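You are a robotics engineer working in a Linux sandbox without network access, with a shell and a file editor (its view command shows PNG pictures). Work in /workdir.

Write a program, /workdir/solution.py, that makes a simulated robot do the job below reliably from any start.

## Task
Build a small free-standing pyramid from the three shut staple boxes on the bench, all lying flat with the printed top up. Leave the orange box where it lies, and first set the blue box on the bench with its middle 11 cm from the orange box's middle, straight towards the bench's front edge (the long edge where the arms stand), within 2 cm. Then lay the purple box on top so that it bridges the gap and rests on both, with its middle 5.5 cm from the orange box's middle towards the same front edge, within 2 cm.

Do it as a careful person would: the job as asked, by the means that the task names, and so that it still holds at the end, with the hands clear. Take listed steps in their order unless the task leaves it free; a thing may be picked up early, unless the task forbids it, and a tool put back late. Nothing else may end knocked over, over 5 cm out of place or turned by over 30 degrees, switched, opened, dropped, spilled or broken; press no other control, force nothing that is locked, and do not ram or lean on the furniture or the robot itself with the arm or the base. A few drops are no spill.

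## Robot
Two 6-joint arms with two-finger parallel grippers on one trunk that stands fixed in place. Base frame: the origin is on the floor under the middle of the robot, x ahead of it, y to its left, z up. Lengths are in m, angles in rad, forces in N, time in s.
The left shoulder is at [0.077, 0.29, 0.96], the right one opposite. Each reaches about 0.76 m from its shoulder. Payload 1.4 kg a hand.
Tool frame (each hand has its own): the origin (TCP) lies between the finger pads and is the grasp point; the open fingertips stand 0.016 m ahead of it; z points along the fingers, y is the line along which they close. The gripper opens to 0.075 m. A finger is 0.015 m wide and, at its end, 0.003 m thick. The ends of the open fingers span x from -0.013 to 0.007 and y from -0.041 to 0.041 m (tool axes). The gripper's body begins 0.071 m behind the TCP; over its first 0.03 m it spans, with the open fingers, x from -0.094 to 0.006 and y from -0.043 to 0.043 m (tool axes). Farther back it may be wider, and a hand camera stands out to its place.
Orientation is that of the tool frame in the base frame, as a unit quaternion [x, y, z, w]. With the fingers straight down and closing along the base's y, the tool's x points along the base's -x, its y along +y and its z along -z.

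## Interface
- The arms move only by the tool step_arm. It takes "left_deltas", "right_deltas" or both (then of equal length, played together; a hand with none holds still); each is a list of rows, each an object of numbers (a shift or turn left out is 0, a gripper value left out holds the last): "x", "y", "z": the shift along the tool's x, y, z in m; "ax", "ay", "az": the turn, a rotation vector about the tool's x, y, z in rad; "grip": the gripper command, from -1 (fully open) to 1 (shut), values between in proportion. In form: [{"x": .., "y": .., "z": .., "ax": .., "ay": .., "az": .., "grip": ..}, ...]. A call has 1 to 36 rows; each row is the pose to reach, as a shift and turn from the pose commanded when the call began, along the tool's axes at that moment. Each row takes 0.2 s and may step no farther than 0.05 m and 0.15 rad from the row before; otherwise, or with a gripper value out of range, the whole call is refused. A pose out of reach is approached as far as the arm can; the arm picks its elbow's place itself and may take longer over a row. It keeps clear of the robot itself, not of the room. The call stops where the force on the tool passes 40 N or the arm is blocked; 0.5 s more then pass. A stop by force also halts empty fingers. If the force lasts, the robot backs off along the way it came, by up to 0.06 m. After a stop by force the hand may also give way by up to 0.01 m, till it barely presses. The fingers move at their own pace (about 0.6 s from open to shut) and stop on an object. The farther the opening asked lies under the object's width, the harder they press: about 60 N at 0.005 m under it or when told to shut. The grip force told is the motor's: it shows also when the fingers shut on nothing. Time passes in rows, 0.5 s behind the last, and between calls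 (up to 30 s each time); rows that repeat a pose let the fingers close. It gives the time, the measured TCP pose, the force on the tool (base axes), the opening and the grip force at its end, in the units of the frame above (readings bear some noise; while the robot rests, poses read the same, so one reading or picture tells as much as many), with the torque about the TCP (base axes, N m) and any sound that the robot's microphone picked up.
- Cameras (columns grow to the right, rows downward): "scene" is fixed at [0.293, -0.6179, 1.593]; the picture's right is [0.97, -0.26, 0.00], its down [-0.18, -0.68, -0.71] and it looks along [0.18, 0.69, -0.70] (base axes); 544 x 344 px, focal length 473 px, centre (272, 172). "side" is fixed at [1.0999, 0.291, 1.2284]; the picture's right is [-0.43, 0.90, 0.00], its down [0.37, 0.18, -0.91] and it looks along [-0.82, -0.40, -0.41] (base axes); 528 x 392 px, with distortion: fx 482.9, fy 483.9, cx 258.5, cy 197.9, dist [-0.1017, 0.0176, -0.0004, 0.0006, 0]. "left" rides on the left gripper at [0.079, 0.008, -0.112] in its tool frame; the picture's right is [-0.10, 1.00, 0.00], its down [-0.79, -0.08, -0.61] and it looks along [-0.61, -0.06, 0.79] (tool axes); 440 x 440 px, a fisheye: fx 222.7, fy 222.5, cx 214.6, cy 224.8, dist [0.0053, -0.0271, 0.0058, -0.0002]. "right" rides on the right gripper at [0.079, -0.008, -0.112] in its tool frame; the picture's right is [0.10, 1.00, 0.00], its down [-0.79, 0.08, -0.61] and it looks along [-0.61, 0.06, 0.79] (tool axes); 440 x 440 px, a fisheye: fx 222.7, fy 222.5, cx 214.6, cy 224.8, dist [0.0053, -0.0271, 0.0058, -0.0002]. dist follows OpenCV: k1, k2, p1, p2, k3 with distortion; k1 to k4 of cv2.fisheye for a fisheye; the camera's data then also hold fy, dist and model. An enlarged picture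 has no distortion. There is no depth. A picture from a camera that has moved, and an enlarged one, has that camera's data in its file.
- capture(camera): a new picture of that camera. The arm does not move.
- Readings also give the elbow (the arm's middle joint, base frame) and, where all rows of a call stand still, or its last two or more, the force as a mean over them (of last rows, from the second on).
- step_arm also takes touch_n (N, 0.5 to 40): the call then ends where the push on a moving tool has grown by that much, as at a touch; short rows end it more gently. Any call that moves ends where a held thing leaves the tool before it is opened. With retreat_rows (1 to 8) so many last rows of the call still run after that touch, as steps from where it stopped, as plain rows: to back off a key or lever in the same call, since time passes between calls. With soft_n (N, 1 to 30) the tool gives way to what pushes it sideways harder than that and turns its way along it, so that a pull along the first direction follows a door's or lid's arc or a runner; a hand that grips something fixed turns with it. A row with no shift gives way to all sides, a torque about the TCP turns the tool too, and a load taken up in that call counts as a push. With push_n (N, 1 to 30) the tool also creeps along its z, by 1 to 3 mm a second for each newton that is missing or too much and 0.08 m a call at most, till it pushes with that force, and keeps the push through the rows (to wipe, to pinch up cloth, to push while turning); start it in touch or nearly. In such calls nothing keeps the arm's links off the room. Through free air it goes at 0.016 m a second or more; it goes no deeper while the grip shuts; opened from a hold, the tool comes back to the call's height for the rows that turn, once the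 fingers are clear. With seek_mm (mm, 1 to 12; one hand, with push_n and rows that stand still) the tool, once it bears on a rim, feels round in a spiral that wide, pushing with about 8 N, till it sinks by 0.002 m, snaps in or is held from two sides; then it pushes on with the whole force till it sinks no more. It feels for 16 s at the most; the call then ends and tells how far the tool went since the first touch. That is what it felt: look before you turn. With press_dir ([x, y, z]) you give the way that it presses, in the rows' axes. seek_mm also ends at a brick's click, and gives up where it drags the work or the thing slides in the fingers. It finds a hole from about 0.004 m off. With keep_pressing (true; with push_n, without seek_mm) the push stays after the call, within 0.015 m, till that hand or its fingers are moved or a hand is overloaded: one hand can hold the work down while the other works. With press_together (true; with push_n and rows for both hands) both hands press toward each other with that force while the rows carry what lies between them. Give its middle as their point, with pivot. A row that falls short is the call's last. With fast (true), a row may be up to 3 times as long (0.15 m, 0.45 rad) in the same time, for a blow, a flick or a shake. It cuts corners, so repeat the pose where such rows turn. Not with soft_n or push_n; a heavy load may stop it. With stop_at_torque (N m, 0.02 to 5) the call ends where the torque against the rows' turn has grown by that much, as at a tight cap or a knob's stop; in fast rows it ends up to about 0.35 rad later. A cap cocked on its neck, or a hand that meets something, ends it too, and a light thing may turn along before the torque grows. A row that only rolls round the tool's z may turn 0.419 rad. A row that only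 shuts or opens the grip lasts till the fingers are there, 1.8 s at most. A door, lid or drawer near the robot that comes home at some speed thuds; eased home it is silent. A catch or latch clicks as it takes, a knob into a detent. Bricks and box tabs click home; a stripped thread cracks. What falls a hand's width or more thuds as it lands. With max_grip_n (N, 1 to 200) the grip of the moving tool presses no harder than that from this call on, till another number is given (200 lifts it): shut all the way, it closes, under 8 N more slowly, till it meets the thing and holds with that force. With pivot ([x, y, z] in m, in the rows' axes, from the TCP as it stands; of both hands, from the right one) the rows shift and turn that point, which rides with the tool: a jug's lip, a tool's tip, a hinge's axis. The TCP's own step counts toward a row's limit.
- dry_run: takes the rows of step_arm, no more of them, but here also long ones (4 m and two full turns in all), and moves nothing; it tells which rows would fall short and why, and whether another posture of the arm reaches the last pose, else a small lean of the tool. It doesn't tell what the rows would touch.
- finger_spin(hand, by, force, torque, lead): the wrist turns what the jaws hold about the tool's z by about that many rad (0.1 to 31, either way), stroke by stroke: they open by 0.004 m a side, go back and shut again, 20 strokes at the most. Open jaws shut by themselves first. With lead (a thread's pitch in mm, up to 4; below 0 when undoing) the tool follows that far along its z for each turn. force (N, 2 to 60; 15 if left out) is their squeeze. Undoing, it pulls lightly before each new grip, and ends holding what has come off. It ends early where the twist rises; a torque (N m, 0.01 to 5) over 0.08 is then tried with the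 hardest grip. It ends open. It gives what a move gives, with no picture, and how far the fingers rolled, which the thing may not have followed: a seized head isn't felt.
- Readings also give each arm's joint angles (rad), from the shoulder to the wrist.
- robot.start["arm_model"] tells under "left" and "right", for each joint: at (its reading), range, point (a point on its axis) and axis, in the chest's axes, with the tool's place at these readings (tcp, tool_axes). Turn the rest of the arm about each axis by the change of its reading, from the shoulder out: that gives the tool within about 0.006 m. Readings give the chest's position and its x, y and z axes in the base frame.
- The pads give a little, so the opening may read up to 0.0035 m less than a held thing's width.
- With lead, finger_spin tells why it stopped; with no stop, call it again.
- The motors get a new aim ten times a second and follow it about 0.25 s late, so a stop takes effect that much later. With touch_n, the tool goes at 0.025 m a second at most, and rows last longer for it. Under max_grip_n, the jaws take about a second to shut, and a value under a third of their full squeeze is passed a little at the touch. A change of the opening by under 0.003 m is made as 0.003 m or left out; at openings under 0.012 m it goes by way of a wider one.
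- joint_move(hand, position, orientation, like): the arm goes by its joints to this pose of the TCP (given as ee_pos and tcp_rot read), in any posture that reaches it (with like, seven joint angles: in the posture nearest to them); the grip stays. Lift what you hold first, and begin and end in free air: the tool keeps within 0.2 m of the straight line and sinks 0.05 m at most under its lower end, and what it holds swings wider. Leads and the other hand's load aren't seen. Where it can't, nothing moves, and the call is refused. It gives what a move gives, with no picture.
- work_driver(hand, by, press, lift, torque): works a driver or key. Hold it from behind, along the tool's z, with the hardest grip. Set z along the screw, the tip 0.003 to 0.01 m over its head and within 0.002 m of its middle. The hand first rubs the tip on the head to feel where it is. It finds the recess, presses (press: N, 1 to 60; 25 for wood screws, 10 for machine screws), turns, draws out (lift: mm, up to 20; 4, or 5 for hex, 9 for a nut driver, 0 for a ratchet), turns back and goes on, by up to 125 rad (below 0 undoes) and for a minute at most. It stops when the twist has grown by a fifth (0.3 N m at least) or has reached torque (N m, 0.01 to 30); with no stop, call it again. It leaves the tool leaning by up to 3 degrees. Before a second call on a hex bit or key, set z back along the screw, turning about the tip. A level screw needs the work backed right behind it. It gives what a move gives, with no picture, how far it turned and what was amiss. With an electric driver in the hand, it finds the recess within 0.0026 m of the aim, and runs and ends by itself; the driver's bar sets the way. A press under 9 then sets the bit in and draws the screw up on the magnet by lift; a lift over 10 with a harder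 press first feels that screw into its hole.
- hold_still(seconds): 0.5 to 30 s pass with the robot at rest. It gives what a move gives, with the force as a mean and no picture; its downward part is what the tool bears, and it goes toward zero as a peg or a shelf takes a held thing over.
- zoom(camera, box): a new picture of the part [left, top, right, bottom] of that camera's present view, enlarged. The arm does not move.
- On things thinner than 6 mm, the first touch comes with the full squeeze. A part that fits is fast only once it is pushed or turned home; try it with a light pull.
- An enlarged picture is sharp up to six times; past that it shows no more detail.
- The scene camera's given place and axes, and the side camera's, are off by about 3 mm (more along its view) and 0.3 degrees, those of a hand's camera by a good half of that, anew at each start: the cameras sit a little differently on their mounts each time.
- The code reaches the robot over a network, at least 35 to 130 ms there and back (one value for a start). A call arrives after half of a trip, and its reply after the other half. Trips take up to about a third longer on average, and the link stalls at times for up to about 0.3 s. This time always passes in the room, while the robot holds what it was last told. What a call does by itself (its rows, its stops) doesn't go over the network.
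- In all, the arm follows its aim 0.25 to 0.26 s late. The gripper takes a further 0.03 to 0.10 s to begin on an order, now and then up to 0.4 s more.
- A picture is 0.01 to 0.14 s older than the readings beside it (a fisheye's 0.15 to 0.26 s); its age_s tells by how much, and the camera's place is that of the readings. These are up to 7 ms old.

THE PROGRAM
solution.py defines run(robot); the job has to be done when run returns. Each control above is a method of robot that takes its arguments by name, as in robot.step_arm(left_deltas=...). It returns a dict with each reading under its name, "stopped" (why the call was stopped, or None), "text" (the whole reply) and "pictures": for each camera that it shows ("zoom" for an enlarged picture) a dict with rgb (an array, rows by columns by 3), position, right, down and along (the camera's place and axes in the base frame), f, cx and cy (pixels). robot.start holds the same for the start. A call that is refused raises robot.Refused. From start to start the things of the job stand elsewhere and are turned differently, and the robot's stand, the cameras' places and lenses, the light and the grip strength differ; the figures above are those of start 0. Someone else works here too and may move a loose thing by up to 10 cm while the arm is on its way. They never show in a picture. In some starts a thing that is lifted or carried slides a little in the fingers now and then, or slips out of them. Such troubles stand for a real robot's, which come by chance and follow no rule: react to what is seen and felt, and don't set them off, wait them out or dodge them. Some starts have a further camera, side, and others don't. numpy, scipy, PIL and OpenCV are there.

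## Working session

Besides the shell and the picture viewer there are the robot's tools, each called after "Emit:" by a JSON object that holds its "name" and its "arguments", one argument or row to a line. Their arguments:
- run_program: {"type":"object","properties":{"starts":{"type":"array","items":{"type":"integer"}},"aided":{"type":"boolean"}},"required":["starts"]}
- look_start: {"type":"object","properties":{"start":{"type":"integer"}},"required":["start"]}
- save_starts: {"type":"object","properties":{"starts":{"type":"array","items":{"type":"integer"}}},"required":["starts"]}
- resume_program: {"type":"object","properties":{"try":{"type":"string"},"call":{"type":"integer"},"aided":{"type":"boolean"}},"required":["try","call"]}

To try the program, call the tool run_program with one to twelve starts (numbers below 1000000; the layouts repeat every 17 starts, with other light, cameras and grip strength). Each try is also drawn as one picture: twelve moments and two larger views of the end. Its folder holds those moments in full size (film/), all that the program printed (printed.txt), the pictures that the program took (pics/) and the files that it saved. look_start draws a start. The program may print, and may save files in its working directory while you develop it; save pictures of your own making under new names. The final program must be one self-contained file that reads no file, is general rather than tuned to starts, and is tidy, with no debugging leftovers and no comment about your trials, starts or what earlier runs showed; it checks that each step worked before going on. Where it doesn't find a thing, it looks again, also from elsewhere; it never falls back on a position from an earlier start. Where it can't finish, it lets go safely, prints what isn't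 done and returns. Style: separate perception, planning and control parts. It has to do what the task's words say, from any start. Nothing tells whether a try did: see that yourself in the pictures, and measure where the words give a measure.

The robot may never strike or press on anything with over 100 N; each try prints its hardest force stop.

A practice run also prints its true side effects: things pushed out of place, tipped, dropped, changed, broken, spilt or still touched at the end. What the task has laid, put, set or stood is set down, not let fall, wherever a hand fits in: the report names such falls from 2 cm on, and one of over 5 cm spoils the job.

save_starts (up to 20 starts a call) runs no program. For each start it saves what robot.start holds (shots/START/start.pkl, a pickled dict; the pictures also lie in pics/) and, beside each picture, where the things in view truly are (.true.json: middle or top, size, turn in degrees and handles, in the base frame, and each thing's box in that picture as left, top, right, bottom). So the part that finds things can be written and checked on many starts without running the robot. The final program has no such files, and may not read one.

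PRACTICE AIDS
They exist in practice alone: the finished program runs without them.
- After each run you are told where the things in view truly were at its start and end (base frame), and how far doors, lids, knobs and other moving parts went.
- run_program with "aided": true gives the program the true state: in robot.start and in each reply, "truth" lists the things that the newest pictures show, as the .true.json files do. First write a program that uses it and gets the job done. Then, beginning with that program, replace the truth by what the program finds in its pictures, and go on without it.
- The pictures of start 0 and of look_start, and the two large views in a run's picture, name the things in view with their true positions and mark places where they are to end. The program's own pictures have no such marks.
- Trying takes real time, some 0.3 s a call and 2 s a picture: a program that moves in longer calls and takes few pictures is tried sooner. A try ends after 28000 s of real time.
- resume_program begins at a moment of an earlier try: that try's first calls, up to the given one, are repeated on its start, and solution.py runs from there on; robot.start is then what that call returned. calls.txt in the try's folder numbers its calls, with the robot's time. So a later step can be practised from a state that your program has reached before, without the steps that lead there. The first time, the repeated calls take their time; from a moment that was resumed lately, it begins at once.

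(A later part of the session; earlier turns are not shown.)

```bash
cd /workdir && ls && wc -l src/*.py solution.py && cat build.sh && cat src/a_head.py src/b_perc.py
```

```text
R.pkl
__pycache__
build.sh
col.py
devutil.py
ed.py
kin.py
m1.png
m2.png
mont.py
pics
replay.py
runs
shots
slides.py
solution.py
src
src_v2
start0
summ.py
t2.py
t_close.py
t_fail.py
t_legs.py
t_perc.py
t_plan.py
t_reach.py
t_rej.py
tex.py
tex2.py
viz.py
    94 src/a_head.py
   410 src/b_perc.py
   235 src/c_world.py
   309 src/d_plan.py
   119 src/e_ctrl.py
   228 src/f_job.py
    57 src/z_dev.py
  1453 solution.py
  2905 total
#!/bin/bash
cd /workdir
cat src/[a-f]_*.py > solution.py
if [ "$1" = dev ]; then echo "_OPT='$*'.split()" >> solution.py; cat src/z_dev.py >> solution.py; fi
python3 -m py_compile solution.py; wc -l solution.py
"""Build a pyramid of three staple boxes: blue in front of orange, purple across both.

The file has four parts: perception (pictures to box poses), planning (which hand, which
grasp, which way), control (arm and gripper moves) and the job that ties them together.
Poses are 4 x 4 matrices in the base frame. A box's x runs along its length towards the
label and its z out of its printed top. Lengths are in m and angles in rad.
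"""
from collections import Counter
from contextlib import suppress
from dataclasses import dataclass
from itertools import product

import cv2
import numpy as np
from scipy.optimize import least_squares
from scipy.spatial.transform import Rotation

BOX = np.array([0.098, 0.064, 0.030])
HALF = BOX / 2
CORNERS = HALF * [(x, y, z) for x in (-1, 1) for y in (-1, 1) for z in (-1, 1)]
NAMES = ("orange", "blue", "purple")
HANDS = ("left", "right")
UP = np.array([0.0, 0.0, 1.0])
DEG = np.pi / 180


class Trouble(Exception):
    """A step did not work out; the job looks again and starts that step anew."""


# ======================================================================================
# Geometry
# ======================================================================================

def rotation(vector):
    return cv2.Rodrigues(np.asarray(vector, float))[0]


def rotation_vector(matrix):
    return Rotation.from_matrix(matrix).as_rotvec()


def make_pose(position=(0, 0, 0), axes=np.eye(3)):
    pose = np.eye(4)
    pose[:3, :3], pose[:3, 3] = axes, position
    return pose


def flat_pose(position, yaw):
    return make_pose(position, rotation(yaw * UP))


def inverse(pose):
    return make_pose(-pose[:3, :3].T @ pose[:3, 3], pose[:3, :3].T)


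def transform(pose, points):
    return points @ pose[:3, :3].T + pose[:3, 3]


def moved(pose, shift, turn=(0, 0, 0)):
    """The pose shifted, and turned about its own origin, both in base axes."""
    return make_pose(pose[:3, 3] + shift, rotation(turn) @ pose[:3, :3])


def difference(pose, origin):
    """The shift and turn, as six numbers, with which `moved` takes origin to pose."""
    return np.r_[pose[:3, 3] - origin[:3, 3], rotation_vector(pose[:3, :3] @ origin[:3, :3].T)]


def yaw_of(pose):
    return np.arctan2(pose[1, 0], pose[0, 0])


def tilt_of(pose):
    return np.arccos(np.clip(pose[2, 2], -1, 1))


def unit(vector):
    return vector / np.linalg.norm(vector, axis=-1, keepdims=True)



def level_distance(pose, other):
    return np.linalg.norm(pose[:2, 3] - other[:2, 3])


def box_cover(margin):
    """A grid of points over a box's outline, grown by the margin, in the box's frame."""
    x, y = np.meshgrid(*(np.linspace(-half, half, 15) for half in HALF[:2] + margin))
    return np.stack([x, y, np.zeros_like(x)], -1)


HALF_TURN = flat_pose((0, 0, 0), np.pi)

# ======================================================================================
# Perception: one picture
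# ======================================================================================

def blur(image, sigma):
    return cv2.GaussianBlur(image, (0, 0), sigma).reshape(image.shape)


def hue_of(rgb):
    """Log ratios red to green and blue to green, which shading hardly changes."""
    log = np.log(np.maximum(rgb, 0) + 0.04)
    return log[..., 0] - log[..., 1], log[..., 2] - log[..., 1]


def colour_masks(rgb):
    """Sorts pixels, given as multiples of the bench's colour, by what they may show."""
    red, blue = hue_of(rgb)
    light = rgb.mean(-1)
    black = (light < 0.15) | (light < 0.33) & (np.abs(red - 0.02) < 0.14)
    return {
        "orange": ~black & (red > 0.27) & (blue < -0.15) & (blue > -0.2 - 1.15 * red),
        "blue": ~black & (red < -0.11) & (blue > -0.25),
        "purple": ~black & (red > 0.08) & (red < 0.4) & (blue > -0.09),
        "bench": ~black & (np.abs(red) < 0.07) & (np.abs(blue) < 0.10),
        "gripper": black | (light < 0.7) & (np.abs(red - 0.07) < 0.13) & (blue < -0.09),
    }


class Lens:
    """A camera's geometry. The correction takes its place as read to its place as believed."""

    def __init__(self, data, correction=np.eye(4)):
        axes = Rotation.from_matrix(np.array([data["right"], data["down"], data["along"]]).T)
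        self.read_pose = make_pose(data["position"], axes.as_matrix())
        self.pose = correction @ self.read_pose
        self.focal = np.array([data["f"], data.get("fy", data["f"])])
        self.centre = np.array([data["cx"], data["cy"]]) - 0.5
        self.model, self.dist = data.get("model"), data.get("dist")
        self.size = np.array(np.shape(data["rgb"])[1::-1])

    @property
    def position(self):
        return self.pose[:3, 3]

    def project(self, points):
        """Pixels of points in the base frame; those the lens cannot show land far outside."""
        x, y, z = np.moveaxis(transform(inverse(self.pose), points), -1, 0)
        r = np.hypot(x, y) + 1e-12
        angle = np.arctan2(r, z)
        if self.model == "fisheye":
            radius = angle * np.polyval([*self.dist[3::-1], 1], angle ** 2)
            shown = (radius * self.focal[0] < 0.53 * self.size.min()) & (angle < 1.5)
        else:
            radius = np.tan(np.minimum(angle, 1.4))
            shown = angle < (1.4 if self.dist is None else 0.9)
            if self.dist is not None:
                radius = radius * np.polyval([self.dist[4], self.dist[1], self.dist[0], 1], radius ** 2)
        pixels = np.stack([x, y], -1) * (radius / r)[..., None] * self.focal + self.centre
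        return np.where(shown[..., None], pixels, -1e4)

    def shows(self, pixels):
        return ((pixels > 1) & (pixels < self.size - 2)).all(-1)

    def window(self, points):
        """The part of the picture that holds the points, for a zoom; None if it holds too few."""
        pixels = self.project(points)
        if self.shows(pixels).mean() < 0.25:
            return None
        pixels = np.clip(pixels[pixels[:, 0] > -1e4], 0, self.size)
        size = self.size * np.clip((np.ptp(pixels, axis=0) / self.size).max(), 0.2, 1)
        corner = np.clip((pixels.min(0) + pixels.max(0) - size) / 2, 0, self.size - size)
        return [int(v) for v in (*corner, *(corner + size))]


class Picture(Lens):
    """A camera's picture, its colours given as multiples of the bench's colour."""

    def __init__(self, camera, data, correction=np.eye(4)):
        super().__init__(data, correction)
        self.camera = camera
        rgb = np.asarray(data["rgb"], np.float32)[..., :3] / 128
        self.rgb = rgb / self._bench_colour(blur(rgb, 1.5))

    @staticmethod
    def _bench_colour(rgb):
        """The commonest dull blue in the picture."""
        red, blue = hue_of(rgb)
        near = (np.abs(red + 0.06) < 0.2) & (blue > 0.09) & (blue < 0.5) & (rgb.mean(-1) > 0.3)
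        if near.sum() < 100:
            return np.median(rgb, (0, 1)) + np.float32(0.01)
        for _ in range(3):
            off = np.hypot(red - np.median(red[near]), blue - np.median(blue[near]))
            near &= off <= max(0.05, np.median(off[near]))
        return np.median(rgb[near], 0)

    def sample(self, points, smooth):
        """The colours at a grid of points, and which of the points are in the picture."""
        pixels = self.project(points).astype(np.float32)
        rgb = cv2.remap(blur(self.rgb, smooth), pixels, None, cv2.INTER_LINEAR, borderMode=cv2.BORDER_REPLICATE)
        return rgb, self.shows(pixels)


class Patch:
    """The part of a picture round a box, as a small pinhole camera aimed at it would see it."""

    def __init__(self, picture, pose, size, margin):
        self.position = picture.position
        along = unit(pose[:3, 3] - self.position)
        right = unit(np.cross(picture.pose[:3, 1], along))
        self.axes = np.array([right, np.cross(along, right), along])
        corners = self._plane(transform(pose, CORNERS))
        span = np.ptp(corners, axis=0).max()
        self.focal = size / span
        self.origin = corners.min(0) - margin * span
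        self.width, self.height = ((np.ptp(corners, axis=0) + 2 * margin * span) * self.focal).astype(int)
        self.scale = self.focal / picture.focal[0]
        self.rgb, self.valid = picture.sample(self.position + self.rays(1), max(0.6, 0.5 / self.scale))

    def _plane(self, points):
        local = (points - self.position) @ self.axes.T
        return local[..., :2] / np.maximum(local[..., 2:], 0.01)

    def project(self, points):
        return (self._plane(points) - self.origin) * self.focal

    def ray(self, pixels):
        plane = pixels / self.focal + self.origin
        return np.concatenate([plane, np.ones_like(plane[..., :1])], -1) @ self.axes

    def rays(self, fineness):
        """A grid of directions, `fineness` of them to a pixel each way."""
        u, v = ((np.arange(n * fineness) + 0.5) / fineness - 0.5 for n in (self.width, self.height))
        return self.ray(np.stack(np.meshgrid(u, v), -1))

    def silhouette(self, pose):
        mask = np.zeros((self.height, self.width), np.uint8)
        pixels = np.clip(self.project(transform(pose, CORNERS)), -2000, 2000)
        cv2.fillConvexPoly(mask, cv2.convexHull(np.int32(pixels * 16)), 1, shift=4)
        return mask


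class BoxModel:
    """What a box looks like: patches of paint on a cuboid, whose colours each fit adapts."""

    GROUND = {"orange": (2.1, 1.1, 0.6), "blue": (0.75, 1.3, 1.35), "purple": (1.4, 1.1, 1.15)}
    LABEL = {"orange": (2.2, 2.1, 1.5), "blue": (2.2, 2.1, 1.5), "purple": (2.0, 1.75, 1.1)}
    WHITE, BLACK, CARD = (2.2, 2.0, 1.5), (0.5, 0.45, 0.35), (1.2, 1.0, 0.7)
    SIDE_SHADE = 0.6
    (AIR, TOP, TOP_LABEL, TOP_TYPE, THIN_PRINT, BOLD_PRINT,
     SIDE, SIDE_LABEL, SIDE_TYPE, END, EDGE, PAINTS) = range(12)
    TEXELS_PER_MM = 4
    # Rectangles (paint, u from, u to, v from, v to) in mm from the middle of a face.
    TOP_PRINT = ((TOP_LABEL, 22.4, 44.3, -26.3, 26.3), (TOP_TYPE, 26.6, 40.0, -22.4, 22.4),
                 (THIN_PRINT, -2.3, 4.0, -22.3, 22.3), (THIN_PRINT, -16.4, -10.0, -18.7, 18.7),
                 (BOLD_PRINT, -34.7, -23.0, -18.0, 18.0), (THIN_PRINT, -42.3, -39.3, -19.7, 19.7),
                 (EDGE, -49, -48, -32, 32))
    SIDE_PRINT = ((SIDE_LABEL, -3.5, 46.5, -13.0, 11.5), (SIDE_TYPE, 0.5, 42.5, -3.0, 9.0))
    END_PRINT = ((END, -30.8, 30.8, -13.8, 13.8),)

    def __init__(self):
        side = self._face(self.SIDE, self.SIDE_PRINT)
        end = self._face(self.EDGE, self.END_PRINT)
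        self.faces = np.array([end, end, side, side[::-1], self._face(self.END, ()),
                               self._face(self.TOP, self.TOP_PRINT)])

    def _face(self, ground, rectangles):
        face = np.full((100 * self.TEXELS_PER_MM,) * 2, ground, np.uint8)
        for paint, *limits in rectangles:
            u0, u1, v0, v1 = np.round((np.array(limits) + 50) * self.TEXELS_PER_MM).astype(int)
            face[u0:u1, v0:v1] = paint
        return face

    def palette(self, name):
        ground, label, white, black = map(np.array, (self.GROUND[name], self.LABEL[name], self.WHITE, self.BLACK))
        typed = 0.4 * label + 0.6 * black
        shaded = [self.SIDE_SHADE * colour for colour in (ground, label, typed, ground)]
        return np.array([np.zeros(3), ground, label, typed, 0.55 * ground + 0.45 * white,
                         0.35 * ground + 0.65 * white, *shaded, self.CARD], np.float32)

    def render(self, pose, position, rays):
        """The paint that each ray meets, and the point of the box at or next to which it passes."""
        origin = transform(inverse(pose), position).astype(np.float32)
        half = HALF.astype(np.float32)
        rays = np.moveaxis(rays @ pose[:3, :3] + 1e-9, -1, 0).astype(np.float32, order="C")
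        middle, depth = -origin[:, None, None] / rays, np.abs(half[:, None, None] / rays)
        enter, leave = middle - depth, (middle + depth).min(0)
        near = enter.max(0)
        hit = near < leave
        x, y, z = (np.clip(o + r * np.where(hit, near, (near + leave) / 2), -h, h)
                   for o, r, h in zip(origin, rays, half))
        on_end, on_flat = enter[0] == near, enter[2] == near
        facing = np.arange(3) * 2 + (origin > 0)
        face = np.where(on_flat, facing[2], np.where(on_end, facing[0], facing[1]))
        u, v = (((c * 1000 + 50) * self.TEXELS_PER_MM).astype(int)
                for c in (np.where(on_end, y, x), np.where(on_flat, y, z)))
        return self.faces[face, u, v] * hit, np.stack([x, y, z], -1)


MODEL = BoxModel()
COARSE_TO_FINE, FINE = (3.0, 1.8, 1.1), (1.5, 1.1)      # blurs of a fit, in pixels of its patch
UNREADABLE = 0.55       # the lettering score of a top too small or too flat in view to judge


@dataclass
class Sighting:
    """A box as one picture shows it."""
    name: str
    picture: Picture
    pose: np.ndarray
    information: np.ndarray     # inverse covariance of the pose's shift and turn
    match: float                # how well picture and model agree, up to 1
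    lettering: float            # the same for the print on the top alone
    colour: float               # the share of the plain card that has the box's colour
    seen: float                 # the share of the box that is not hidden

    @property
    def good(self):
        return (self.match > 0.75 and self.lettering > 0.5 and self.match + self.lettering > 1.34
                and self.colour > 0.5 and self.seen > 0.25)

    @property
    def score(self):
        return self.match + self.lettering + 0.3 * self.seen


def seen_end_on(picture, pose):
    """Whether a camera is so close and low that it can tell a box's place, but not its turn."""
    camera = transform(inverse(pose), picture.position) - HALF[2] * UP
    return np.linalg.norm(camera) < 0.2 and unit(camera)[2] < np.sin(15 * DEG)


class BoxFitter:
    """Moves the rendered box, from blurred to sharp, till it agrees with a patch."""

    # Brightness and two colour differences; the latter count more, as shadows spare them.
    CHANNELS = np.float32([[0.33, 0.33, 0.33], [1, -1, 0], [0, -0.7, 0.7]])

    def __init__(self, picture, name, guess, hiders):
        self.picture, self.name, self.guess = picture, name, guess
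        self.end_on = seen_end_on(picture, guess)
        turn_spread = np.array([0.1, 0.1, 0.1] if self.end_on else [5, 5, 20]) * DEG
        self.prior = np.diag(1 / np.square([0.03, 0.03, 0.025, *turn_spread]))
        self.patch = Patch(picture, guess, size=84, margin=0.22)
        self.rays = self.patch.rays(2)
        self.observed = self.patch.rgb @ self.CHANNELS.T
        self.palette = MODEL.palette(name) @ self.CHANNELS.T
        gripper = colour_masks(blur(self.patch.rgb, 1.0))["gripper"].astype(np.uint8)
        hidden = cv2.morphologyEx(gripper, cv2.MORPH_OPEN, np.ones((5, 5), np.uint8))
        for pose in hiders:
            hidden |= self.patch.silhouette(pose)
        reach = 2 * int(1.5 + self.patch.scale) + 1
        self.free = (self.patch.valid & (cv2.dilate(hidden, np.ones((reach, reach))) == 0)).astype(np.float32)

    def _smooth(self, image, weight, sigma):
        weight = weight[..., None]
        return blur(image * weight, sigma) / (blur(weight, sigma) + 1e-6)

    def _paint_shares(self, pose):
        """How much of each paint each pixel holds, and the box's point at each pixel."""
        paint, points = MODEL.render(pose, self.patch.position, self.rays)
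        shares = cv2.resize(np.eye(MODEL.PAINTS, dtype=np.float32)[paint], self.free.shape[::-1],
                            interpolation=cv2.INTER_AREA)
        return blur(shares, np.hypot(0.95 * self.patch.scale, 0.5)), points[::2, ::2]

    def _compare(self, sharp_shares, sigma):
        """The model's picture in adapted colours, the observed one and the model's gradients."""
        shares = self._smooth(sharp_shares, self.free, sigma)
        observed = self._smooth(self.observed, self.free, sigma)
        air = shares[..., :1]
        behind = self._smooth(self.observed, self.free * (sharp_shares[..., 0] > 0.97), 2 + sigma)
        box_only = observed - air * behind
        inside = self.free * (1 - air[..., 0])
        design, target = shares[inside > 0.5][:, 1:], box_only[inside > 0.5]
        ridge = 3.0 * np.eye(MODEL.PAINTS - 1, dtype=np.float32)
        palette = np.linalg.solve(design.T @ design + ridge, design.T @ target + ridge @ self.palette[1:])
        painted = shares[..., 1:] @ palette
        shading = (self._smooth(box_only[..., :1], inside, 9) + 0.05) / (self._smooth(painted[..., :1], inside, 9) + 0.05)
        gradients = [shading * np.gradient(painted, axis=a) + behind * np.gradient(air, axis=a) for a in (1, 0)]
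        return shading * painted + air * behind, observed, gradients

    def _step(self, pose, sigma):
        """One robust Gauss-Newton step: the better pose and its information."""
        shares, points = self._paint_shares(pose)
        use = (self.free > 0) & (blur(shares[..., 0], sigma) < 0.97)
        if use.sum() < 150:
            return pose, self.prior
        model, observed, (du, dv) = self._compare(shares, sigma)
        error = blur(np.square(observed - model).sum(-1), 1.0)[use]
        du, dv, residual = du[use], dv[use], (observed - model)[use]
        steep = (du ** 2 + dv ** 2).sum(-1)
        noise = np.median(error[steep >= np.median(steep)]) + 1e-4
        correlated = 4 * np.pi * (sigma ** 2 + self.patch.scale ** 2)
        weight = 1 / (1 + error / (4 * noise)) / (noise * correlated)

        lever = points[use] @ pose[:3, :3].T
        local = (lever + pose[:3, 3] - self.patch.position) @ self.patch.axes.T
        jacobian = 0
        for k, gradient in enumerate((du, dv)):
            flow = self.patch.axes[k] - local[:, k:k + 1] / local[:, 2:] * self.patch.axes[2]
            flow *= self.patch.focal / local[:, 2:]
            jacobian = jacobian - gradient[..., None] * np.c_[flow, np.cross(lever, flow)][:, None]
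        jacobian = jacobian.reshape(-1, 6)
        weighted = jacobian.T * np.repeat(weight, 3)
        information = weighted @ jacobian + self.prior
        step = np.linalg.solve(information, weighted @ residual.ravel() + self.prior @ difference(self.guess, pose))
        return moved(pose, step[:3], step[3:]), information

    def _agreement(self, model, observed, weight):
        """The correlation of two pictures' details where the weight is set."""
        a, b = ((image - self._smooth(image, weight, 4 + self.patch.scale))[weight > 0].ravel()
                for image in (model, observed))
        return float(a @ b / (np.linalg.norm(a) * np.linalg.norm(b) + 1e-9))

    def _judge(self, pose, information):
        shares, _ = self._paint_shares(pose)
        cover = (1 - shares[..., 0]) * self.free
        seen = cover.sum() / max(self.patch.silhouette(pose).sum(), 1)
        if cover.sum() < 150:
            return Sighting(self.name, self.picture, pose, information, 0, 0, 0, seen)
        model, observed, _ = self._compare(shares, 1.3)
        match = self._agreement(model, observed, self.free * (blur(cover, 1.5) > 0.03))
        top = self.free * (shares[..., MODEL.TOP:MODEL.SIDE].sum(-1) > 0.9)
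        lettering = UNREADABLE if self.end_on or top.sum() < 200 else self._agreement(
            self._smooth(shares, self.free, 1.0) @ self.palette, self._smooth(self.observed, self.free, 1.0), top)
        plain = self.free * shares[..., [MODEL.TOP, MODEL.SIDE, MODEL.END]].sum(-1) > 0.7
        colour = colour_masks(blur(self.patch.rgb, 0.7))[self.name][plain].sum() / (plain.sum() + 1)
        return Sighting(self.name, self.picture, pose, information, match, lettering, colour, seen)

    def run(self, pose, sigmas):
        for sigma in sigmas:
            for _ in range(8):
                before = self.patch.project(transform(pose, CORNERS))
                pose, information = self._step(pose, sigma)
                if np.abs(self.patch.project(transform(pose, CORNERS)) - before).max() < 0.08 * sigma:
                    break
        return self._judge(pose, information)


def slide_onto_colour(picture, name, poses):
    """Of poses that share a middle, the one whose outline, shifted, best covers the box's colour."""
    patch = Patch(picture, poses[0], size=40, margin=0.8)
    masks = colour_masks(blur(patch.rgb, 0.7))
    votes = np.float32((masks[name] - 0.7 * masks["bench"]) * patch.valid)
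    best = (0, None, None)
    for pose in poses:
        outline = patch.silhouette(pose)
        left, top, width, height = cv2.boundingRect(outline)
        if width == 0:
            continue
        scores = cv2.matchTemplate(votes, np.float32(outline[top:top + height, left:left + width]), cv2.TM_CCORR)
        rows, columns = np.indices(scores.shape)
        _, score, _, (column, row) = cv2.minMaxLoc(scores - 0.5 * np.hypot(columns - left, rows - top))
        if score > best[0]:
            best = (score, pose, unit(patch.ray(patch.project(pose[:3, 3]) + (column - left, row - top))))
    return best[1:]


def track_box(picture, name, guess, hiders=()):
    """Fits a box that is thought to lie near the guess."""
    if picture.shows(picture.project(transform(guess, CORNERS))).sum() < 2:
        return None
    _, ray = slide_onto_colour(picture, name, [guess])
    if ray is None:
        return None
    slid = make_pose(picture.position + ray * np.linalg.norm(guess[:3, 3] - picture.position), guess[:3, :3])
    found = []
    for start, sigmas in ((guess, FINE), (slid, COARSE_TO_FINE), (guess, COARSE_TO_FINE)):
        sighting = BoxFitter(picture, name, start, hiders).run(start, sigmas)
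        found += [sighting] if sighting.good else []
        if found and (sighting.lettering > 0.72 or sigmas is not FINE):
            break
    return max(found, key=lambda s: s.score, default=None)


def shows_bare_bench(picture, pose):
    """Whether the picture shows the bench where a box ought to be."""
    rgb, valid = picture.sample(transform(pose, box_cover(-0.008)), 1.0)
    return (colour_masks(rgb)["bench"] & valid).mean() > 0.6


CELL = 0.004
GRID = np.stack(np.meshgrid(np.arange(0.1, 1.0, CELL), np.arange(-0.8, 0.8, CELL)), -1)


def top_view(picture, height):
    """The picture laid onto the level grid at that height: colour masks, and what is in view."""
    rgb, valid = picture.sample(np.dstack([GRID, np.full(GRID.shape[:2], height)]), 1.0)
    return {key: mask & valid for key, mask in colour_masks(rgb).items()}, valid


def search_box(picture, name, height, tilts=((0, 0, 0),)):
    """Looks all over the bench for a box whose middle is at about that height."""
    mask = np.uint8(top_view(picture, height)[0][name])
    mask = cv2.morphologyEx(mask, cv2.MORPH_OPEN, np.ones((2, 2), np.uint8))
    mask = cv2.morphologyEx(mask, cv2.MORPH_CLOSE, np.ones((5, 5), np.uint8))
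    count, labels, stats, _ = cv2.connectedComponentsWithStats(mask)
    sizes = stats[:, cv2.CC_STAT_AREA] * CELL ** 2 / (BOX[0] * BOX[1])
    blobs = sorted((k for k in range(1, count) if 0.15 < sizes[k] < 6), key=lambda k: -min(sizes[k], 1.5))
    found = []
    for blob, tilt in product(blobs[:3], tilts):
        middle = np.r_[GRID[labels == blob].mean(0), height]
        poses = [flat_pose(middle, yaw * DEG) @ make_pose(axes=rotation(tilt)) for yaw in range(0, 180, 12)]
        pose, ray = slide_onto_colour(picture, name, poses)
        if pose is None or ray[2] > -0.05:
            continue
        pose[:3, 3] = picture.position + ray * (height - picture.position[2]) / ray[2]
        found += [BoxFitter(picture, name, start, ()).run(start, COARSE_TO_FINE) for start in (pose, pose @ HALF_TURN)]
    return max((s for s in found if s.good and s.match > 0.8 and s.lettering > 0.62),
               key=lambda s: s.score, default=None)
```

```bash
cd /workdir && cat src/c_world.py src/d_plan.py
```

```text
# ======================================================================================
# Perception: all cameras together
# ======================================================================================

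@dataclass
class Bench:
    height: float
    edge: np.ndarray = None     # a point of the front edge
    front: np.ndarray = None    # the level direction straight towards the front edge
    free: np.ndarray = None     # the cells of GRID that hold nothing, unless it is one of the boxes

    def level_z(self, level):
        """The height of the middle of a box that has `level` boxes under it."""
        return self.height + HALF[2] + level * BOX[2]

    def is_free(self, pose, margin):
        """Whether a box there, grown by the margin, would cover nothing but the bench and the boxes."""
        cells = np.round((transform(pose, box_cover(margin))[..., :2] - GRID[0, 0]) / CELL).astype(int)
        inside = ((cells >= 0) & (cells < GRID.shape[1::-1])).all()
        return inside and self.free[cells[..., 1], cells[..., 0]].mean() > 0.97


def find_front_edge(views):
    """The line along which the bench's colour ends on the robot's side: a point and its normal."""
    points = []
    for bare, valid in views:
        solid = cv2.morphologyEx(np.uint8(bare), cv2.MORPH_OPEN, np.ones((4, 4), np.uint8))
        first = solid.argmax(1)
        points += [GRID[row, column] for row, column in enumerate(first) if column > 3 and valid[row, column - 3]]
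    points = np.array(points)
    if len(points) < 50:
        return None
    on_line = np.zeros(len(points), bool)
    for angle in np.arange(-45, 45, 0.5) * DEG:
        depth = points @ [np.cos(angle), np.sin(angle)]
        counts, limits = np.histogram(depth, np.arange(depth.min(), depth.max() + 3 * CELL, CELL))
        near = np.abs(depth - limits[np.argmax(counts[1:] + counts[:-1]) + 1]) < 1.5 * CELL
        if near.sum() > on_line.sum():
            on_line = near
    points = points[on_line]
    if len(points) < 50 or np.ptp(points[:, 1]) < 0.25:
        return None
    slope = np.polyfit(points[:, 1], points[:, 0], 1)[0]
    return np.r_[points.mean(0), 0], unit(np.array([-1, slope, 0]))


def fuse(sightings, levels, bench, height_spread=1e-4):
    """The box poses, camera corrections and bench height that explain the sightings best.

    `levels` names the boxes that are known to lie flat, each with the number of boxes under it.
    """
    cameras = {s.picture.camera: s.picture for s in sightings}
    starts = {s.name: s.pose for s in sorted(sightings, key=lambda s: s.score)}
    weights = []
    for s in sightings:
        ray = s.pose[:3, 3] - s.picture.position
        covariance = np.linalg.inv(s.information) + np.diag(np.square([0.0007] * 3 + [0.5 * DEG] * 3))
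        covariance[:3, :3] += np.outer(ray, ray) * 0.005 ** 2
        weights.append(np.linalg.cholesky(np.linalg.inv(covariance)).T)

    def unpack(x):
        parts = iter(x[1:].reshape(-1, 6))
        errors = {camera: next(parts) for camera in cameras}
        corrections = {c: moved(p.pose if c in HANDS else p.read_pose, *np.split(errors[c], 2)) @ inverse(p.read_pose)
                       for c, p in cameras.items()}
        poses = {name: moved(start, *np.split(next(parts), 2)) for name, start in starts.items()}
        return poses, corrections, errors

    def residuals(x, misfit_scale):
        poses, corrections, errors = unpack(x)
        out = [[x[0] / height_spread]]
        for camera, error in errors.items():
            out.append(error / np.repeat((0.008, 3 * DEG) if camera in HANDS else (0.003, 0.3 * DEG), 3))
        for name, pose in poses.items():
            if name in levels:
                out.append([(pose[2, 3] - bench.level_z(levels[name]) - x[0]) / 0.0005, *pose[:2, 2] / (0.3 * DEG)])
        for s, weight in zip(sightings, weights):
            into_picture = s.picture.pose @ inverse(corrections[s.picture.camera] @ s.picture.read_pose)
            misfit = weight @ difference(into_picture @ poses[s.name], s.pose)
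            out.append(misfit / (1 + misfit @ misfit / misfit_scale ** 2) ** 0.35)
        return np.concatenate(out)

    x = np.zeros(1 + 6 * (len(cameras) + len(starts)))
    for misfit_scale in (100, 6):
        x = least_squares(residuals, x, args=(misfit_scale,), x_scale=0.01, max_nfev=15, ftol=1e-3).x
    poses, corrections, _ = unpack(x)
    return poses, corrections, bench.height + x[0]


class World:
    """What is known of the bench and the boxes, and of how far the cameras and hands are off."""

    USUAL_BENCH_HEIGHTS = (0.78, 0.72, 0.84, 0.90)
    # Tilts of a box that has one edge on the bench and leans on another box.
    LEANING = np.array([(30, 0, 0), (-30, 0, 0), (0, 22, 0), (0, -22, 0)]) * DEG

    def __init__(self, robot, arms):
        self.robot, self.arms = robot, arms
        self.lenses = {camera: Lens(data) for camera, data in robot.start["pictures"].items()}
        self.fixed = [camera for camera in self.lenses if camera not in HANDS]
        self.corrections = {camera: np.eye(4) for camera in self.fixed}
        self.mounts = {hand: inverse(arms[hand].read_pose) @ self.lenses[hand].read_pose for hand in HANDS}
        self.bench = None
        self.boxes, self.levels = {}, {}

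    def _correction(self, camera):
        if camera in HANDS:
            return self.arms[camera].pose @ inverse(self.arms[camera].read_pose)
        return self.corrections[camera]

    def _take(self, camera, names=None):
        """A whole picture, or one enlarged round the named boxes; None if they are out of view."""
        if names is None:
            data = self.robot.capture(camera=camera)["pictures"][camera]
            return Picture(camera, data, self._correction(camera))
        lens = self.lenses[camera]
        if camera in HANDS:
            lens.pose = self.arms[camera].pose @ self.mounts[camera]
        window = lens.window(np.vstack([transform(self.boxes[n], CORNERS + 0.025 * np.sign(CORNERS)) for n in names]))
        if window is None:
            return None
        data = self.robot.zoom(camera=camera, box=window)["pictures"]["zoom"]
        return Picture(camera, data, self._correction(camera))

    def _track(self, picture, names):
        """Fits the named boxes, nearest first, each masked by the boxes in front of it."""
        def depth(name):
            position = self.boxes[name][:3, 3]
            return np.linalg.norm(position - picture.position) - 3 * position[2]

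        sightings, hiders = [], []
        for name in sorted(self.boxes, key=depth):
            sighting = track_box(picture, name, self.boxes[name], hiders) if name in names else None
            hiders.append(sighting.pose if sighting else self.boxes[name])
            sightings += [sighting] if sighting else []
        return sightings

    def _adopt(self, sightings, height_spread=1e-4):
        """Takes the sightings in, but for those of a hand that would have to be wildly off."""
        while sightings:
            poses, corrections, height = fuse(sightings, self.levels, self.bench, height_spread)
            wild = [c for c in corrections if c in HANDS and not self.arms[c].is_plausible(corrections[c])]
            if not wild:
                self.bench.height = height
                self.boxes.update(poses)
                for camera, correction in corrections.items():
                    if camera in HANDS:
                        self.arms[camera].believe(correction)
                    else:
                        self.corrections[camera] = correction
                break
            sightings = [s for s in sightings if s.picture.camera not in wild]
        return {s.name for s in sightings}

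    def look(self, names, hand, all_round=False, held=None):
        """Measures boxes where they are expected, with a hand's camera or with all cameras.

        A box that has left its place is searched for. Returns the names of the boxes seen.
        """
        others = [camera for camera in self.lenses if camera != hand] if all_round else []
        pictures = [p for p in [self._take(hand)] + [self._take(camera, names) for camera in others] if p]
        sightings = [s for picture in pictures for s in self._track(picture, names)]
        unseen = set(names) - {s.name for s in sightings}
        if all_round and any(shows_bare_bench(p, self.boxes[name]) for p in pictures for name in unseen):
            return set(NAMES) - self.survey(held)
        return self._adopt(sightings)

    def _locate(self, pictures, name):
        """Where most of the pictures show a box, searched without regard to where it was."""
        height = self.bench.level_z(0)
        found = [s for s in (search_box(p, name, height) for p in pictures) if s]
        if not found and name in self.boxes:
            found = [s for s in (search_box(p, name, height + HALF[2], self.LEANING) for p in pictures) if s]

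        def support(sighting):
            agreeing = [s.score for s in found if np.linalg.norm(s.pose[:3, 3] - sighting.pose[:3, 3]) < 0.08]
            return sum(agreeing) + sighting.score + (sighting.picture.camera in self.fixed)

        return max(found, key=support).pose if found else None

    def _sight_all(self, pictures):
        """Follows the boxes from where they were, and searches for those that few cameras see there."""
        def follow(names):
            return [s for picture in pictures for s in self._track(picture, names)]

        sightings = follow(NAMES)
        counts = {name: sum(s.name == name for s in sightings) for name in NAMES}
        doubtful = [name for name in NAMES if counts[name] < 2]
        for name in doubtful:
            before, pose = self.boxes.get(name), self._locate(pictures, name)
            if pose is not None:
                self.boxes[name] = pose
                if counts[name] and len(follow([name])) < counts[name]:
                    self.boxes[name] = before
        return follow(NAMES) if doubtful else sightings

    def _sort_into_levels(self, sightings, held, first):
        """Tells from a free fit which boxes lie flat on the bench, and which on top of another."""
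        poses = fuse(sightings, {}, self.bench)[0]
        lowest = min(pose[2, 3] for pose in poses.values()) if first else self.bench.level_z(0)
        for name in set(poses) - {held}:
            self.levels.pop(name, None)
            if tilt_of(poses[name]) < 8 * DEG:
                self.levels[name] = int(poses[name][2, 3] - lowest > 0.6 * BOX[2])

    def _map_bench(self, pictures):
        views = []
        for picture in pictures:
            picture.pose = self._correction(picture.camera) @ picture.read_pose
            masks, valid = top_view(picture, self.bench.height)
            views.append((masks["bench"], valid))
        grid = np.dstack([GRID, np.full(GRID.shape[:2], self.bench.level_z(0))])
        by_boxes = [(np.abs(transform(inverse(box), grid)[..., :2]) < HALF[:2] + 0.035).all(-1)
                    for box in self.boxes.values()]
        self.bench.free = np.any([bare for bare, _ in views] + by_boxes, axis=0)
        if self.bench.front is None:
            self.bench.edge, self.bench.front = find_front_edge(views) or (None, None)

    def survey(self, held=None):
        """Looks for all boxes with all cameras. Returns the names of those that were not found."""
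        pictures = [self._take(camera) for camera in self.lenses]
        first = self.bench is None
        for height in self.USUAL_BENCH_HEIGHTS if first else [self.bench.height]:
            self.bench = Bench(height) if first else self.bench
            sightings = self._sight_all(pictures)
            if sightings:
                break
        else:
            self.bench = None if first else self.bench
            return set(NAMES)
        self._sort_into_levels(sightings, held, first)
        seen = self._adopt(sightings, 0.05 if first else 1e-4)
        self._map_bench(pictures)
        return set(NAMES) - seen

# ======================================================================================
# Planning
# ======================================================================================

BLUE_OFFSET, PURPLE_OFFSET = 0.11, 0.055    # from the orange box towards the front edge
GRASP_HEIGHT = 0.007                        # of the grasp point over the box's middle
GRASP_SHIFTS = (0, -0.01, 0.01, -0.02)      # of the grasp point along the box
BACK_OFF = 0.10                             # along the fingers, from a grasp to the first look
GOOD_SLACK, LEAST_SLACK = 0.052, 0.015      # see Chain.slack
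LONGEST_LEG = 0.16                          # that a box is carried between two looks
# Clearances of a carried box: over the bench, over a box, over other things and over its place.
CARRY_HEIGHT, HOP_HEIGHT, CLUTTER_HEIGHT, HOVER_HEIGHT = 0.018, 0.012, 0.08, 0.008
# Balls (middle in the tool frame, radius) round the open fingers and the hand's camera.
HAND_BALLS = [((0, side * 0.041, 0.008), 0.007) for side in (-1, 1)] + [
    ((-0.015, side * 0.046, -0.015), 0.010) for side in (-1, 1)] + [((0.079, 0, -0.112), 0.022)]


class Chain:
    """An arm's kinematics, from the robot's own description of its joints."""

    def __init__(self, start, hand):
        model = start["arm_model"][hand]
        chest = make_pose(start["chest position"], np.array(start["chest axes"]).T)
        live = np.linalg.norm(model["axis"], axis=1) > 0.5
        self.home, self.limits = np.array(model["at"])[live], np.array(model["range"])[live]
        self.points = transform(chest, np.array(model["point"])[live])
        self.axes = unit(np.array(model["axis"])[live] @ chest[:3, :3].T)
        self.tool = chest @ make_pose(model["tcp"], Rotation.from_matrix(np.array(model["tool_axes"]).T).as_matrix())
        self.span = np.linalg.norm(np.diff(self.points[1:4], axis=0), axis=1).sum()

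    def forward(self, angles):
        """The tool's pose, and each joint's point and axis."""
        frame, points, axes = np.eye(4), [], []
        for point, axis, angle in zip(self.points, self.axes, angles - self.home):
            points.append(transform(frame, point))
            axes.append(frame[:3, :3] @ axis)
            turn = rotation(axis * angle)
            frame = frame @ make_pose(point - turn @ point, turn)
        return frame @ self.tool, np.array(points), np.array(axes)

    def skeleton(self, pose):
        """The points of shoulder, elbow, wrist joints and tool at a pose; None if it is out of reach."""
        angles, weights, last = self.home, np.repeat((1, 0.2), 3), np.inf
        for _ in range(40):
            tool, points, axes = self.forward(angles)
            error = difference(pose, tool) * weights
            size = np.linalg.norm(error)
            if size < 5e-4:
                at_limit = np.abs(angles[:, None] - self.limits).min() < 0.08
                return None if at_limit else np.vstack([points[1:], tool[:3, 3]])
            if abs(last - size) < 1e-4:
                break
            jacobian = np.c_[np.cross(axes, tool[:3, 3] - points), axes].T * weights[:, None]
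            step = jacobian.T @ np.linalg.solve(jacobian @ jacobian.T + 1e-4 * np.eye(6), error)
            angles, last = np.clip(angles + step * min(1, 0.5 / np.abs(step).max()), *self.limits.T), size
        return None

    def slack(self, skeleton):
        """How much farther the elbow could stretch. A nearly straight arm sways."""
        return -1.0 if skeleton is None else self.span - np.linalg.norm(skeleton[2] - skeleton[0])


def tool_axes(yaw, lean):
    """Fingers down and closing across the heading `yaw`, then leaned forward by `lean`."""
    return rotation(yaw * UP) @ rotation([0, -lean, 0]) @ np.diag([-1.0, 1.0, -1.0])


def backed_off(tool, distance):
    return moved(tool, -distance * tool[:3, 2])


def footprint(pose, margin=0.0):
    corners = (HALF[:2] + margin) * [(1, 1), (-1, 1), (-1, -1), (1, -1)]
    return np.float32(transform(pose, np.c_[corners, np.zeros(4)])[:, :2])


def overlap(pose, other, margin=0.0):
    """The area that two boxes share as seen from above, the first grown by the margin."""
    return cv2.intersectConvexConvex(footprint(pose, margin) * 1000, footprint(other) * 1000)[0] * 1e-6


def top_of(pose):
    return transform(pose, CORNERS)[:, 2].max()


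def hand_fits(tool, obstacles, bench, margin=0.0):
    for middle, radius in HAND_BALLS:
        point = transform(tool, np.array(middle))
        gaps = [np.linalg.norm(np.maximum(np.abs(transform(inverse(box), point)) - HALF, 0)) for box in obstacles]
        if min(gaps + [point[2] - bench.height]) < radius + margin:
            return False
    return True


def arm_gap(first, second):
    """The least distance between two arms' skeletons."""
    a, b = (np.linspace(s[:-1], s[1:], 6).reshape(-1, 3) for s in (first, second))
    return np.linalg.norm(a[:, None] - b, axis=-1).min()


@dataclass
class Transfer:
    """One box to be moved: to its place in the pyramid, or else to a spot on the bench."""
    name: str
    hand: str
    grasp: np.ndarray           # the tool's pose in the box's frame
    lean: int                   # of the tool, in degrees
    turned: bool                # whether the box ends with its label towards the robot
    spot: np.ndarray = None


class Planner:
    def __init__(self, world, arms):
        self.world, self.arms = world, arms
        self.failures = Counter()

    def note_failure(self, transfer):
        """Makes a grasp that did not work a little less welcome next time."""
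        self.failures[transfer.name, transfer.hand, transfer.lean] += 1

    def others(self, name):
        return [pose for other, pose in self.world.boxes.items() if other != name]

    def goal(self, name):
        """A box's place in the pyramid, reckoned from where the orange box lies now."""
        bench, orange = self.world.bench, self.world.boxes["orange"]
        if name == "purple":
            offset, level = PURPLE_OFFSET, 1
        else:
            orange_reach = np.abs(bench.front @ orange[:3, :2]) @ HALF[:2]
            offset, level = max(BLUE_OFFSET, orange_reach + HALF[0] + 0.01), 0
        position = np.r_[(orange[:3, 3] + offset * bench.front)[:2], bench.level_z(level)]
        return flat_pose(position, np.arctan2(-bench.front[1], -bench.front[0]))

    def target(self, transfer):
        place = self.goal(transfer.name) if transfer.spot is None else transfer.spot
        return place @ HALF_TURN if transfer.turned else place

    def in_place(self, name, tolerance):
        boxes, goal = self.world.boxes, self.goal(name)
        if name == "purple":
            rests = self.world.levels.get(name) == 1 and all(
                overlap(boxes[name], boxes[under]) > 0.1 * BOX[0] * BOX[1] for under in ("orange", "blue"))
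        else:
            rests = self.world.levels.get(name) == 0
        straight = abs(boxes[name][:3, 0] @ goal[:3, 0]) > np.cos(15 * DEG)
        return rests and straight and level_distance(boxes[name], goal) < tolerance

    def unfinished(self):
        """The boxes that are not yet where the task wants them, in the order of their steps."""
        if self.in_place("blue", 0.016) and self.in_place("purple", 0.012):
            return []
        return ["purple"] if self.in_place("blue", 0.010) else ["blue", "purple"]

    def next_transfer(self):
        name = self.unfinished()[0]
        goal, boxes = self.goal(name), self.world.boxes
        if name == "purple":
            return self.transfer_to(name, goal) or self.transfer_aside(name)

        def purple_within(margin):
            return overlap(goal, boxes["purple"], margin) or overlap(boxes["blue"], boxes["purple"], margin - 0.012)

        transfer = None if purple_within(0.012) else self.transfer_to(name, goal)
        return transfer or self.transfer_aside("purple" if purple_within(0.04) else name)

    def transfer_to(self, name, place, box=None):
        """The grasp, as upright and central as a bent elbow allows, that reaches both box and place."""
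        box = self.world.boxes[name] if box is None else box
        height = GRASP_HEIGHT + (0.005 if tilt_of(box) > 5 * DEG else 0)
        options = sorted((abs(lean) + 0.5 * max(lean - 40, 0) ** 2 + 1200 * abs(shift), lean, shift)
                         for lean in range(-10, 51, 5) for shift in GRASP_SHIFTS)
        hands = sorted(HANDS, key=lambda hand: self.arms[hand].distance(box) + self.arms[hand].distance(place))
        least, best = np.inf, None
        for awkwardness, lean, shift in options:
            grasp = make_pose((shift, 0, height), tool_axes(0, lean * DEG))
            for hand, turned in product(hands, (box[0, 0] < 0, box[0, 0] >= 0)):
                if awkwardness >= least:
                    return best
                held = HALF_TURN @ grasp if turned else grasp
                slack = self.slack_at(hand, name, (place @ grasp, box @ held))
                cost = awkwardness + 2000 * max(GOOD_SLACK - slack, 0) + 12 * self.failures[name, hand, lean]
                if slack > LEAST_SLACK and cost < least:
                    least, best = cost, Transfer(name, hand, held, lean, turned)
        return best

    def slack_at(self, hand, name, tools):
        """The arm's least slack at these poses and a little above; negative if one is impossible."""
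        arm, slack = self.arms[hand], 1.0
        if not all(hand_fits(tool, self.others(name), self.world.bench) for tool in tools):
            return -1.0
        for tool, rise in product(tools, (0, 0.04)):
            slack = min(slack, arm.chain.slack(arm.skeleton(moved(tool, rise * UP))))
            if slack < 0:
                break
        return slack

    def free_spots(self, name, near):
        """Free places on the bench, clear of the other boxes and of the pyramid, the nearest first."""
        bench, site = self.world.bench, self.goal("blue")
        spots = [make_pose((x, y, bench.level_z(0)), site[:3, :3])
                 for x in np.arange(0.3, 0.62, 0.04) for y in np.arange(-0.44, 0.45, 0.04)]
        taken = self.others(name) + [site, moved(site, 0.1 * bench.front)]
        free = [spot for spot in spots if bench.is_free(spot, 0.02) and (bench.edge - spot[:3, 3]) @ bench.front > 0.07
                and not any(overlap(spot, box, 0.04) for box in taken)]
        return sorted(free, key=lambda spot: level_distance(spot, near))

    def transfer_aside(self, name):
        """A move to a free spot from which the box can later be taken to its place."""
        box, goal = self.world.boxes[name], self.goal(name)
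        for spot in self.free_spots(name, make_pose((box[:3, 3] + goal[:3, 3]) / 2 - [0.05, 0, 0]))[:12]:
            transfer = self.transfer_to(name, spot) if level_distance(spot, box) > 0.03 else None
            if transfer and self.transfer_to(name, goal, spot):
                transfer.spot = spot
                return transfer
        return None

    def present_grasp(self, transfer):
        return inverse(self.world.boxes[transfer.name]) @ self.arms[transfer.hand].pose

    def hindrance(self, transfer):
        """Why the carried box cannot go on to its place; None if it can."""
        name, target, grasp = transfer.name, self.target(transfer), self.present_grasp(transfer)
        slid = difference(grasp, transfer.grasp)
        if abs(grasp[0, 3]) > 0.04 or grasp[2, 3] > HALF[2] + 0.005 or np.linalg.norm(slid[3:]) > 20 * DEG:
            return f"the {name} box has slid too far in the fingers"
        if name == "purple" and transfer.spot is None:
            if not self.in_place("blue", 0.015):
                return "the blue box is no longer in its place"
        elif any(overlap(target, box, 0.003) for box in self.others(name)):
            return f"the place of the {name} box is taken"
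        if self.slack_at(transfer.hand, name, [moved(target @ grasp, HOVER_HEIGHT * UP)]) < LEAST_SLACK / 2:
            return f"the place of the {name} box is out of reach"
        return None

    def refuge(self, transfer, origin):
        """The nearest spot where the carried box can be put down; at worst where it came from."""
        name, bench, box = transfer.name, self.world.bench, self.world.boxes[transfer.name]
        turn, grasp = HALF_TURN if transfer.turned else np.eye(4), self.present_grasp(transfer)
        below = flat_pose((*box[:2, 3], bench.level_z(0)), yaw_of(box @ turn))
        here = bench.is_free(below, 0) and not any(overlap(below, other, 0.004) for other in self.others(name))
        for spot in [below] * bool(here) + self.free_spots(name, box)[:20]:
            if self.slack_at(transfer.hand, name, [moved(spot @ turn @ grasp, HOVER_HEIGHT * UP)]) > 0:
                return spot
        return origin @ turn

    def least_height(self, transfer, pose):
        """How high the middle of the carried box has to be at a place, for box and hand to pass."""
        bench, others = self.world.bench, self.others(transfer.name)
        if not bench.is_free(pose, 0.005):
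            return bench.level_z(0) + CLUTTER_HEIGHT
        floor = max([top_of(box) for box in others if overlap(pose, box, 0.018)], default=bench.height)
        height = max(floor + HOP_HEIGHT, bench.height + CARRY_HEIGHT) + HALF[2]
        tool = moved(pose, (height - pose[2, 3]) * UP) @ self.present_grasp(transfer)
        rises = np.arange(0, 0.06, 0.01)
        return height + next((rise for rise in rises if hand_fits(moved(tool, rise * UP), others, bench, 0.006)), 0.06)

    def next_leg(self, transfer):
        """The carried box's next pose on its way: low over the bench, higher only near other things."""
        box, target = self.world.boxes[transfer.name], self.target(transfer)
        if level_distance(box, target) < 0.025:
            rise = target[2, 3] + HOVER_HEIGHT - box[2, 3]
            return moved(box, rise * UP) if rise > 0.005 else moved(target, HOVER_HEIGHT * UP)
        beside_orange = transfer.name == "blue" and transfer.spot is None
        end = moved(target, 0.015 * self.world.bench.front) if beside_orange else target
        shift, turn = np.split(difference(end, box), 2)
        distance = level_distance(box, end)
        parts = np.linspace(0, 1 / np.ceil(distance / LONGEST_LEG), int(min(distance, LONGEST_LEG) / 0.01) + 2)
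        line = [flat_pose(box[:3, 3] + shift * part, yaw_of(box) + turn[2] * part) for part in parts]
        heights = [self.least_height(transfer, pose) for pose in line]
        free = next((k for k, height in enumerate(heights) if height > box[2, 3] + 0.006), len(line))
        if free < min(4, len(line)):
            return moved(box, (max(heights[:4]) - box[2, 3]) * UP)
        return moved(line[free - 1], (max(heights[:free]) - line[free - 1][2, 3]) * UP)

    def hovers(self, transfer, tolerance):
        """Whether the carried box is right over its place, and level."""
        error = difference(moved(self.target(transfer), HOVER_HEIGHT * UP), self.world.boxes[transfer.name])
        return (np.linalg.norm(error[:2]) < tolerance and abs(error[2]) < 0.005 + tolerance
                and np.linalg.norm(error[3:]) < tolerance / HALF[0])

    def lookout(self, hand, site, busy_poses):
        """A pose from which the hand's camera sees the site from the side, clear of the other arm."""
        arm, other = self.arms[hand], self.arms[other_hand(hand)]
        busy = [s for s in map(other.skeleton, [other.pose, *busy_poses]) if s is not None]
        side, height, best = (1 if hand == "right" else -1), 0.29, (0, None)
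        for distance in (0.38, 0.44, 0.50, 0.58, 0.66):
            for bearing in np.array([80, 65, 50, 35]) * DEG * side:
                camera = site - [distance * np.cos(bearing), distance * np.sin(bearing), -height]
                axes = tool_axes(0.65 * bearing, np.arctan2(distance * np.cos(0.35 * bearing), height) - 20 * DEG)
                tool = make_pose(camera - axes @ self.world.mounts[hand][:3, 3], axes)
                skeleton = arm.skeleton(tool) if camera[0] > 0.2 and abs(camera[1]) < 0.62 else None
                if arm.chain.slack(skeleton) > GOOD_SLACK:
                    gap = min((arm_gap(skeleton, s) for s in busy), default=1)
                    if gap > 0.22:
                        return tool
                    best = max(best, (gap, tool), key=lambda option: option[0])
        return best[1] if best[0] > 0.17 else self.rest(hand)

    def rest(self, hand):
        """A pose high over the bench's edge on the arm's own side."""
        y = self.arms[hand].chain.points[0, 1] * 1.4
        return make_pose((0.3, y, self.world.bench.height + 0.22), tool_axes(0, 0))


def other_hand(hand):
    return HANDS[1 - HANDS.index(hand)]
```

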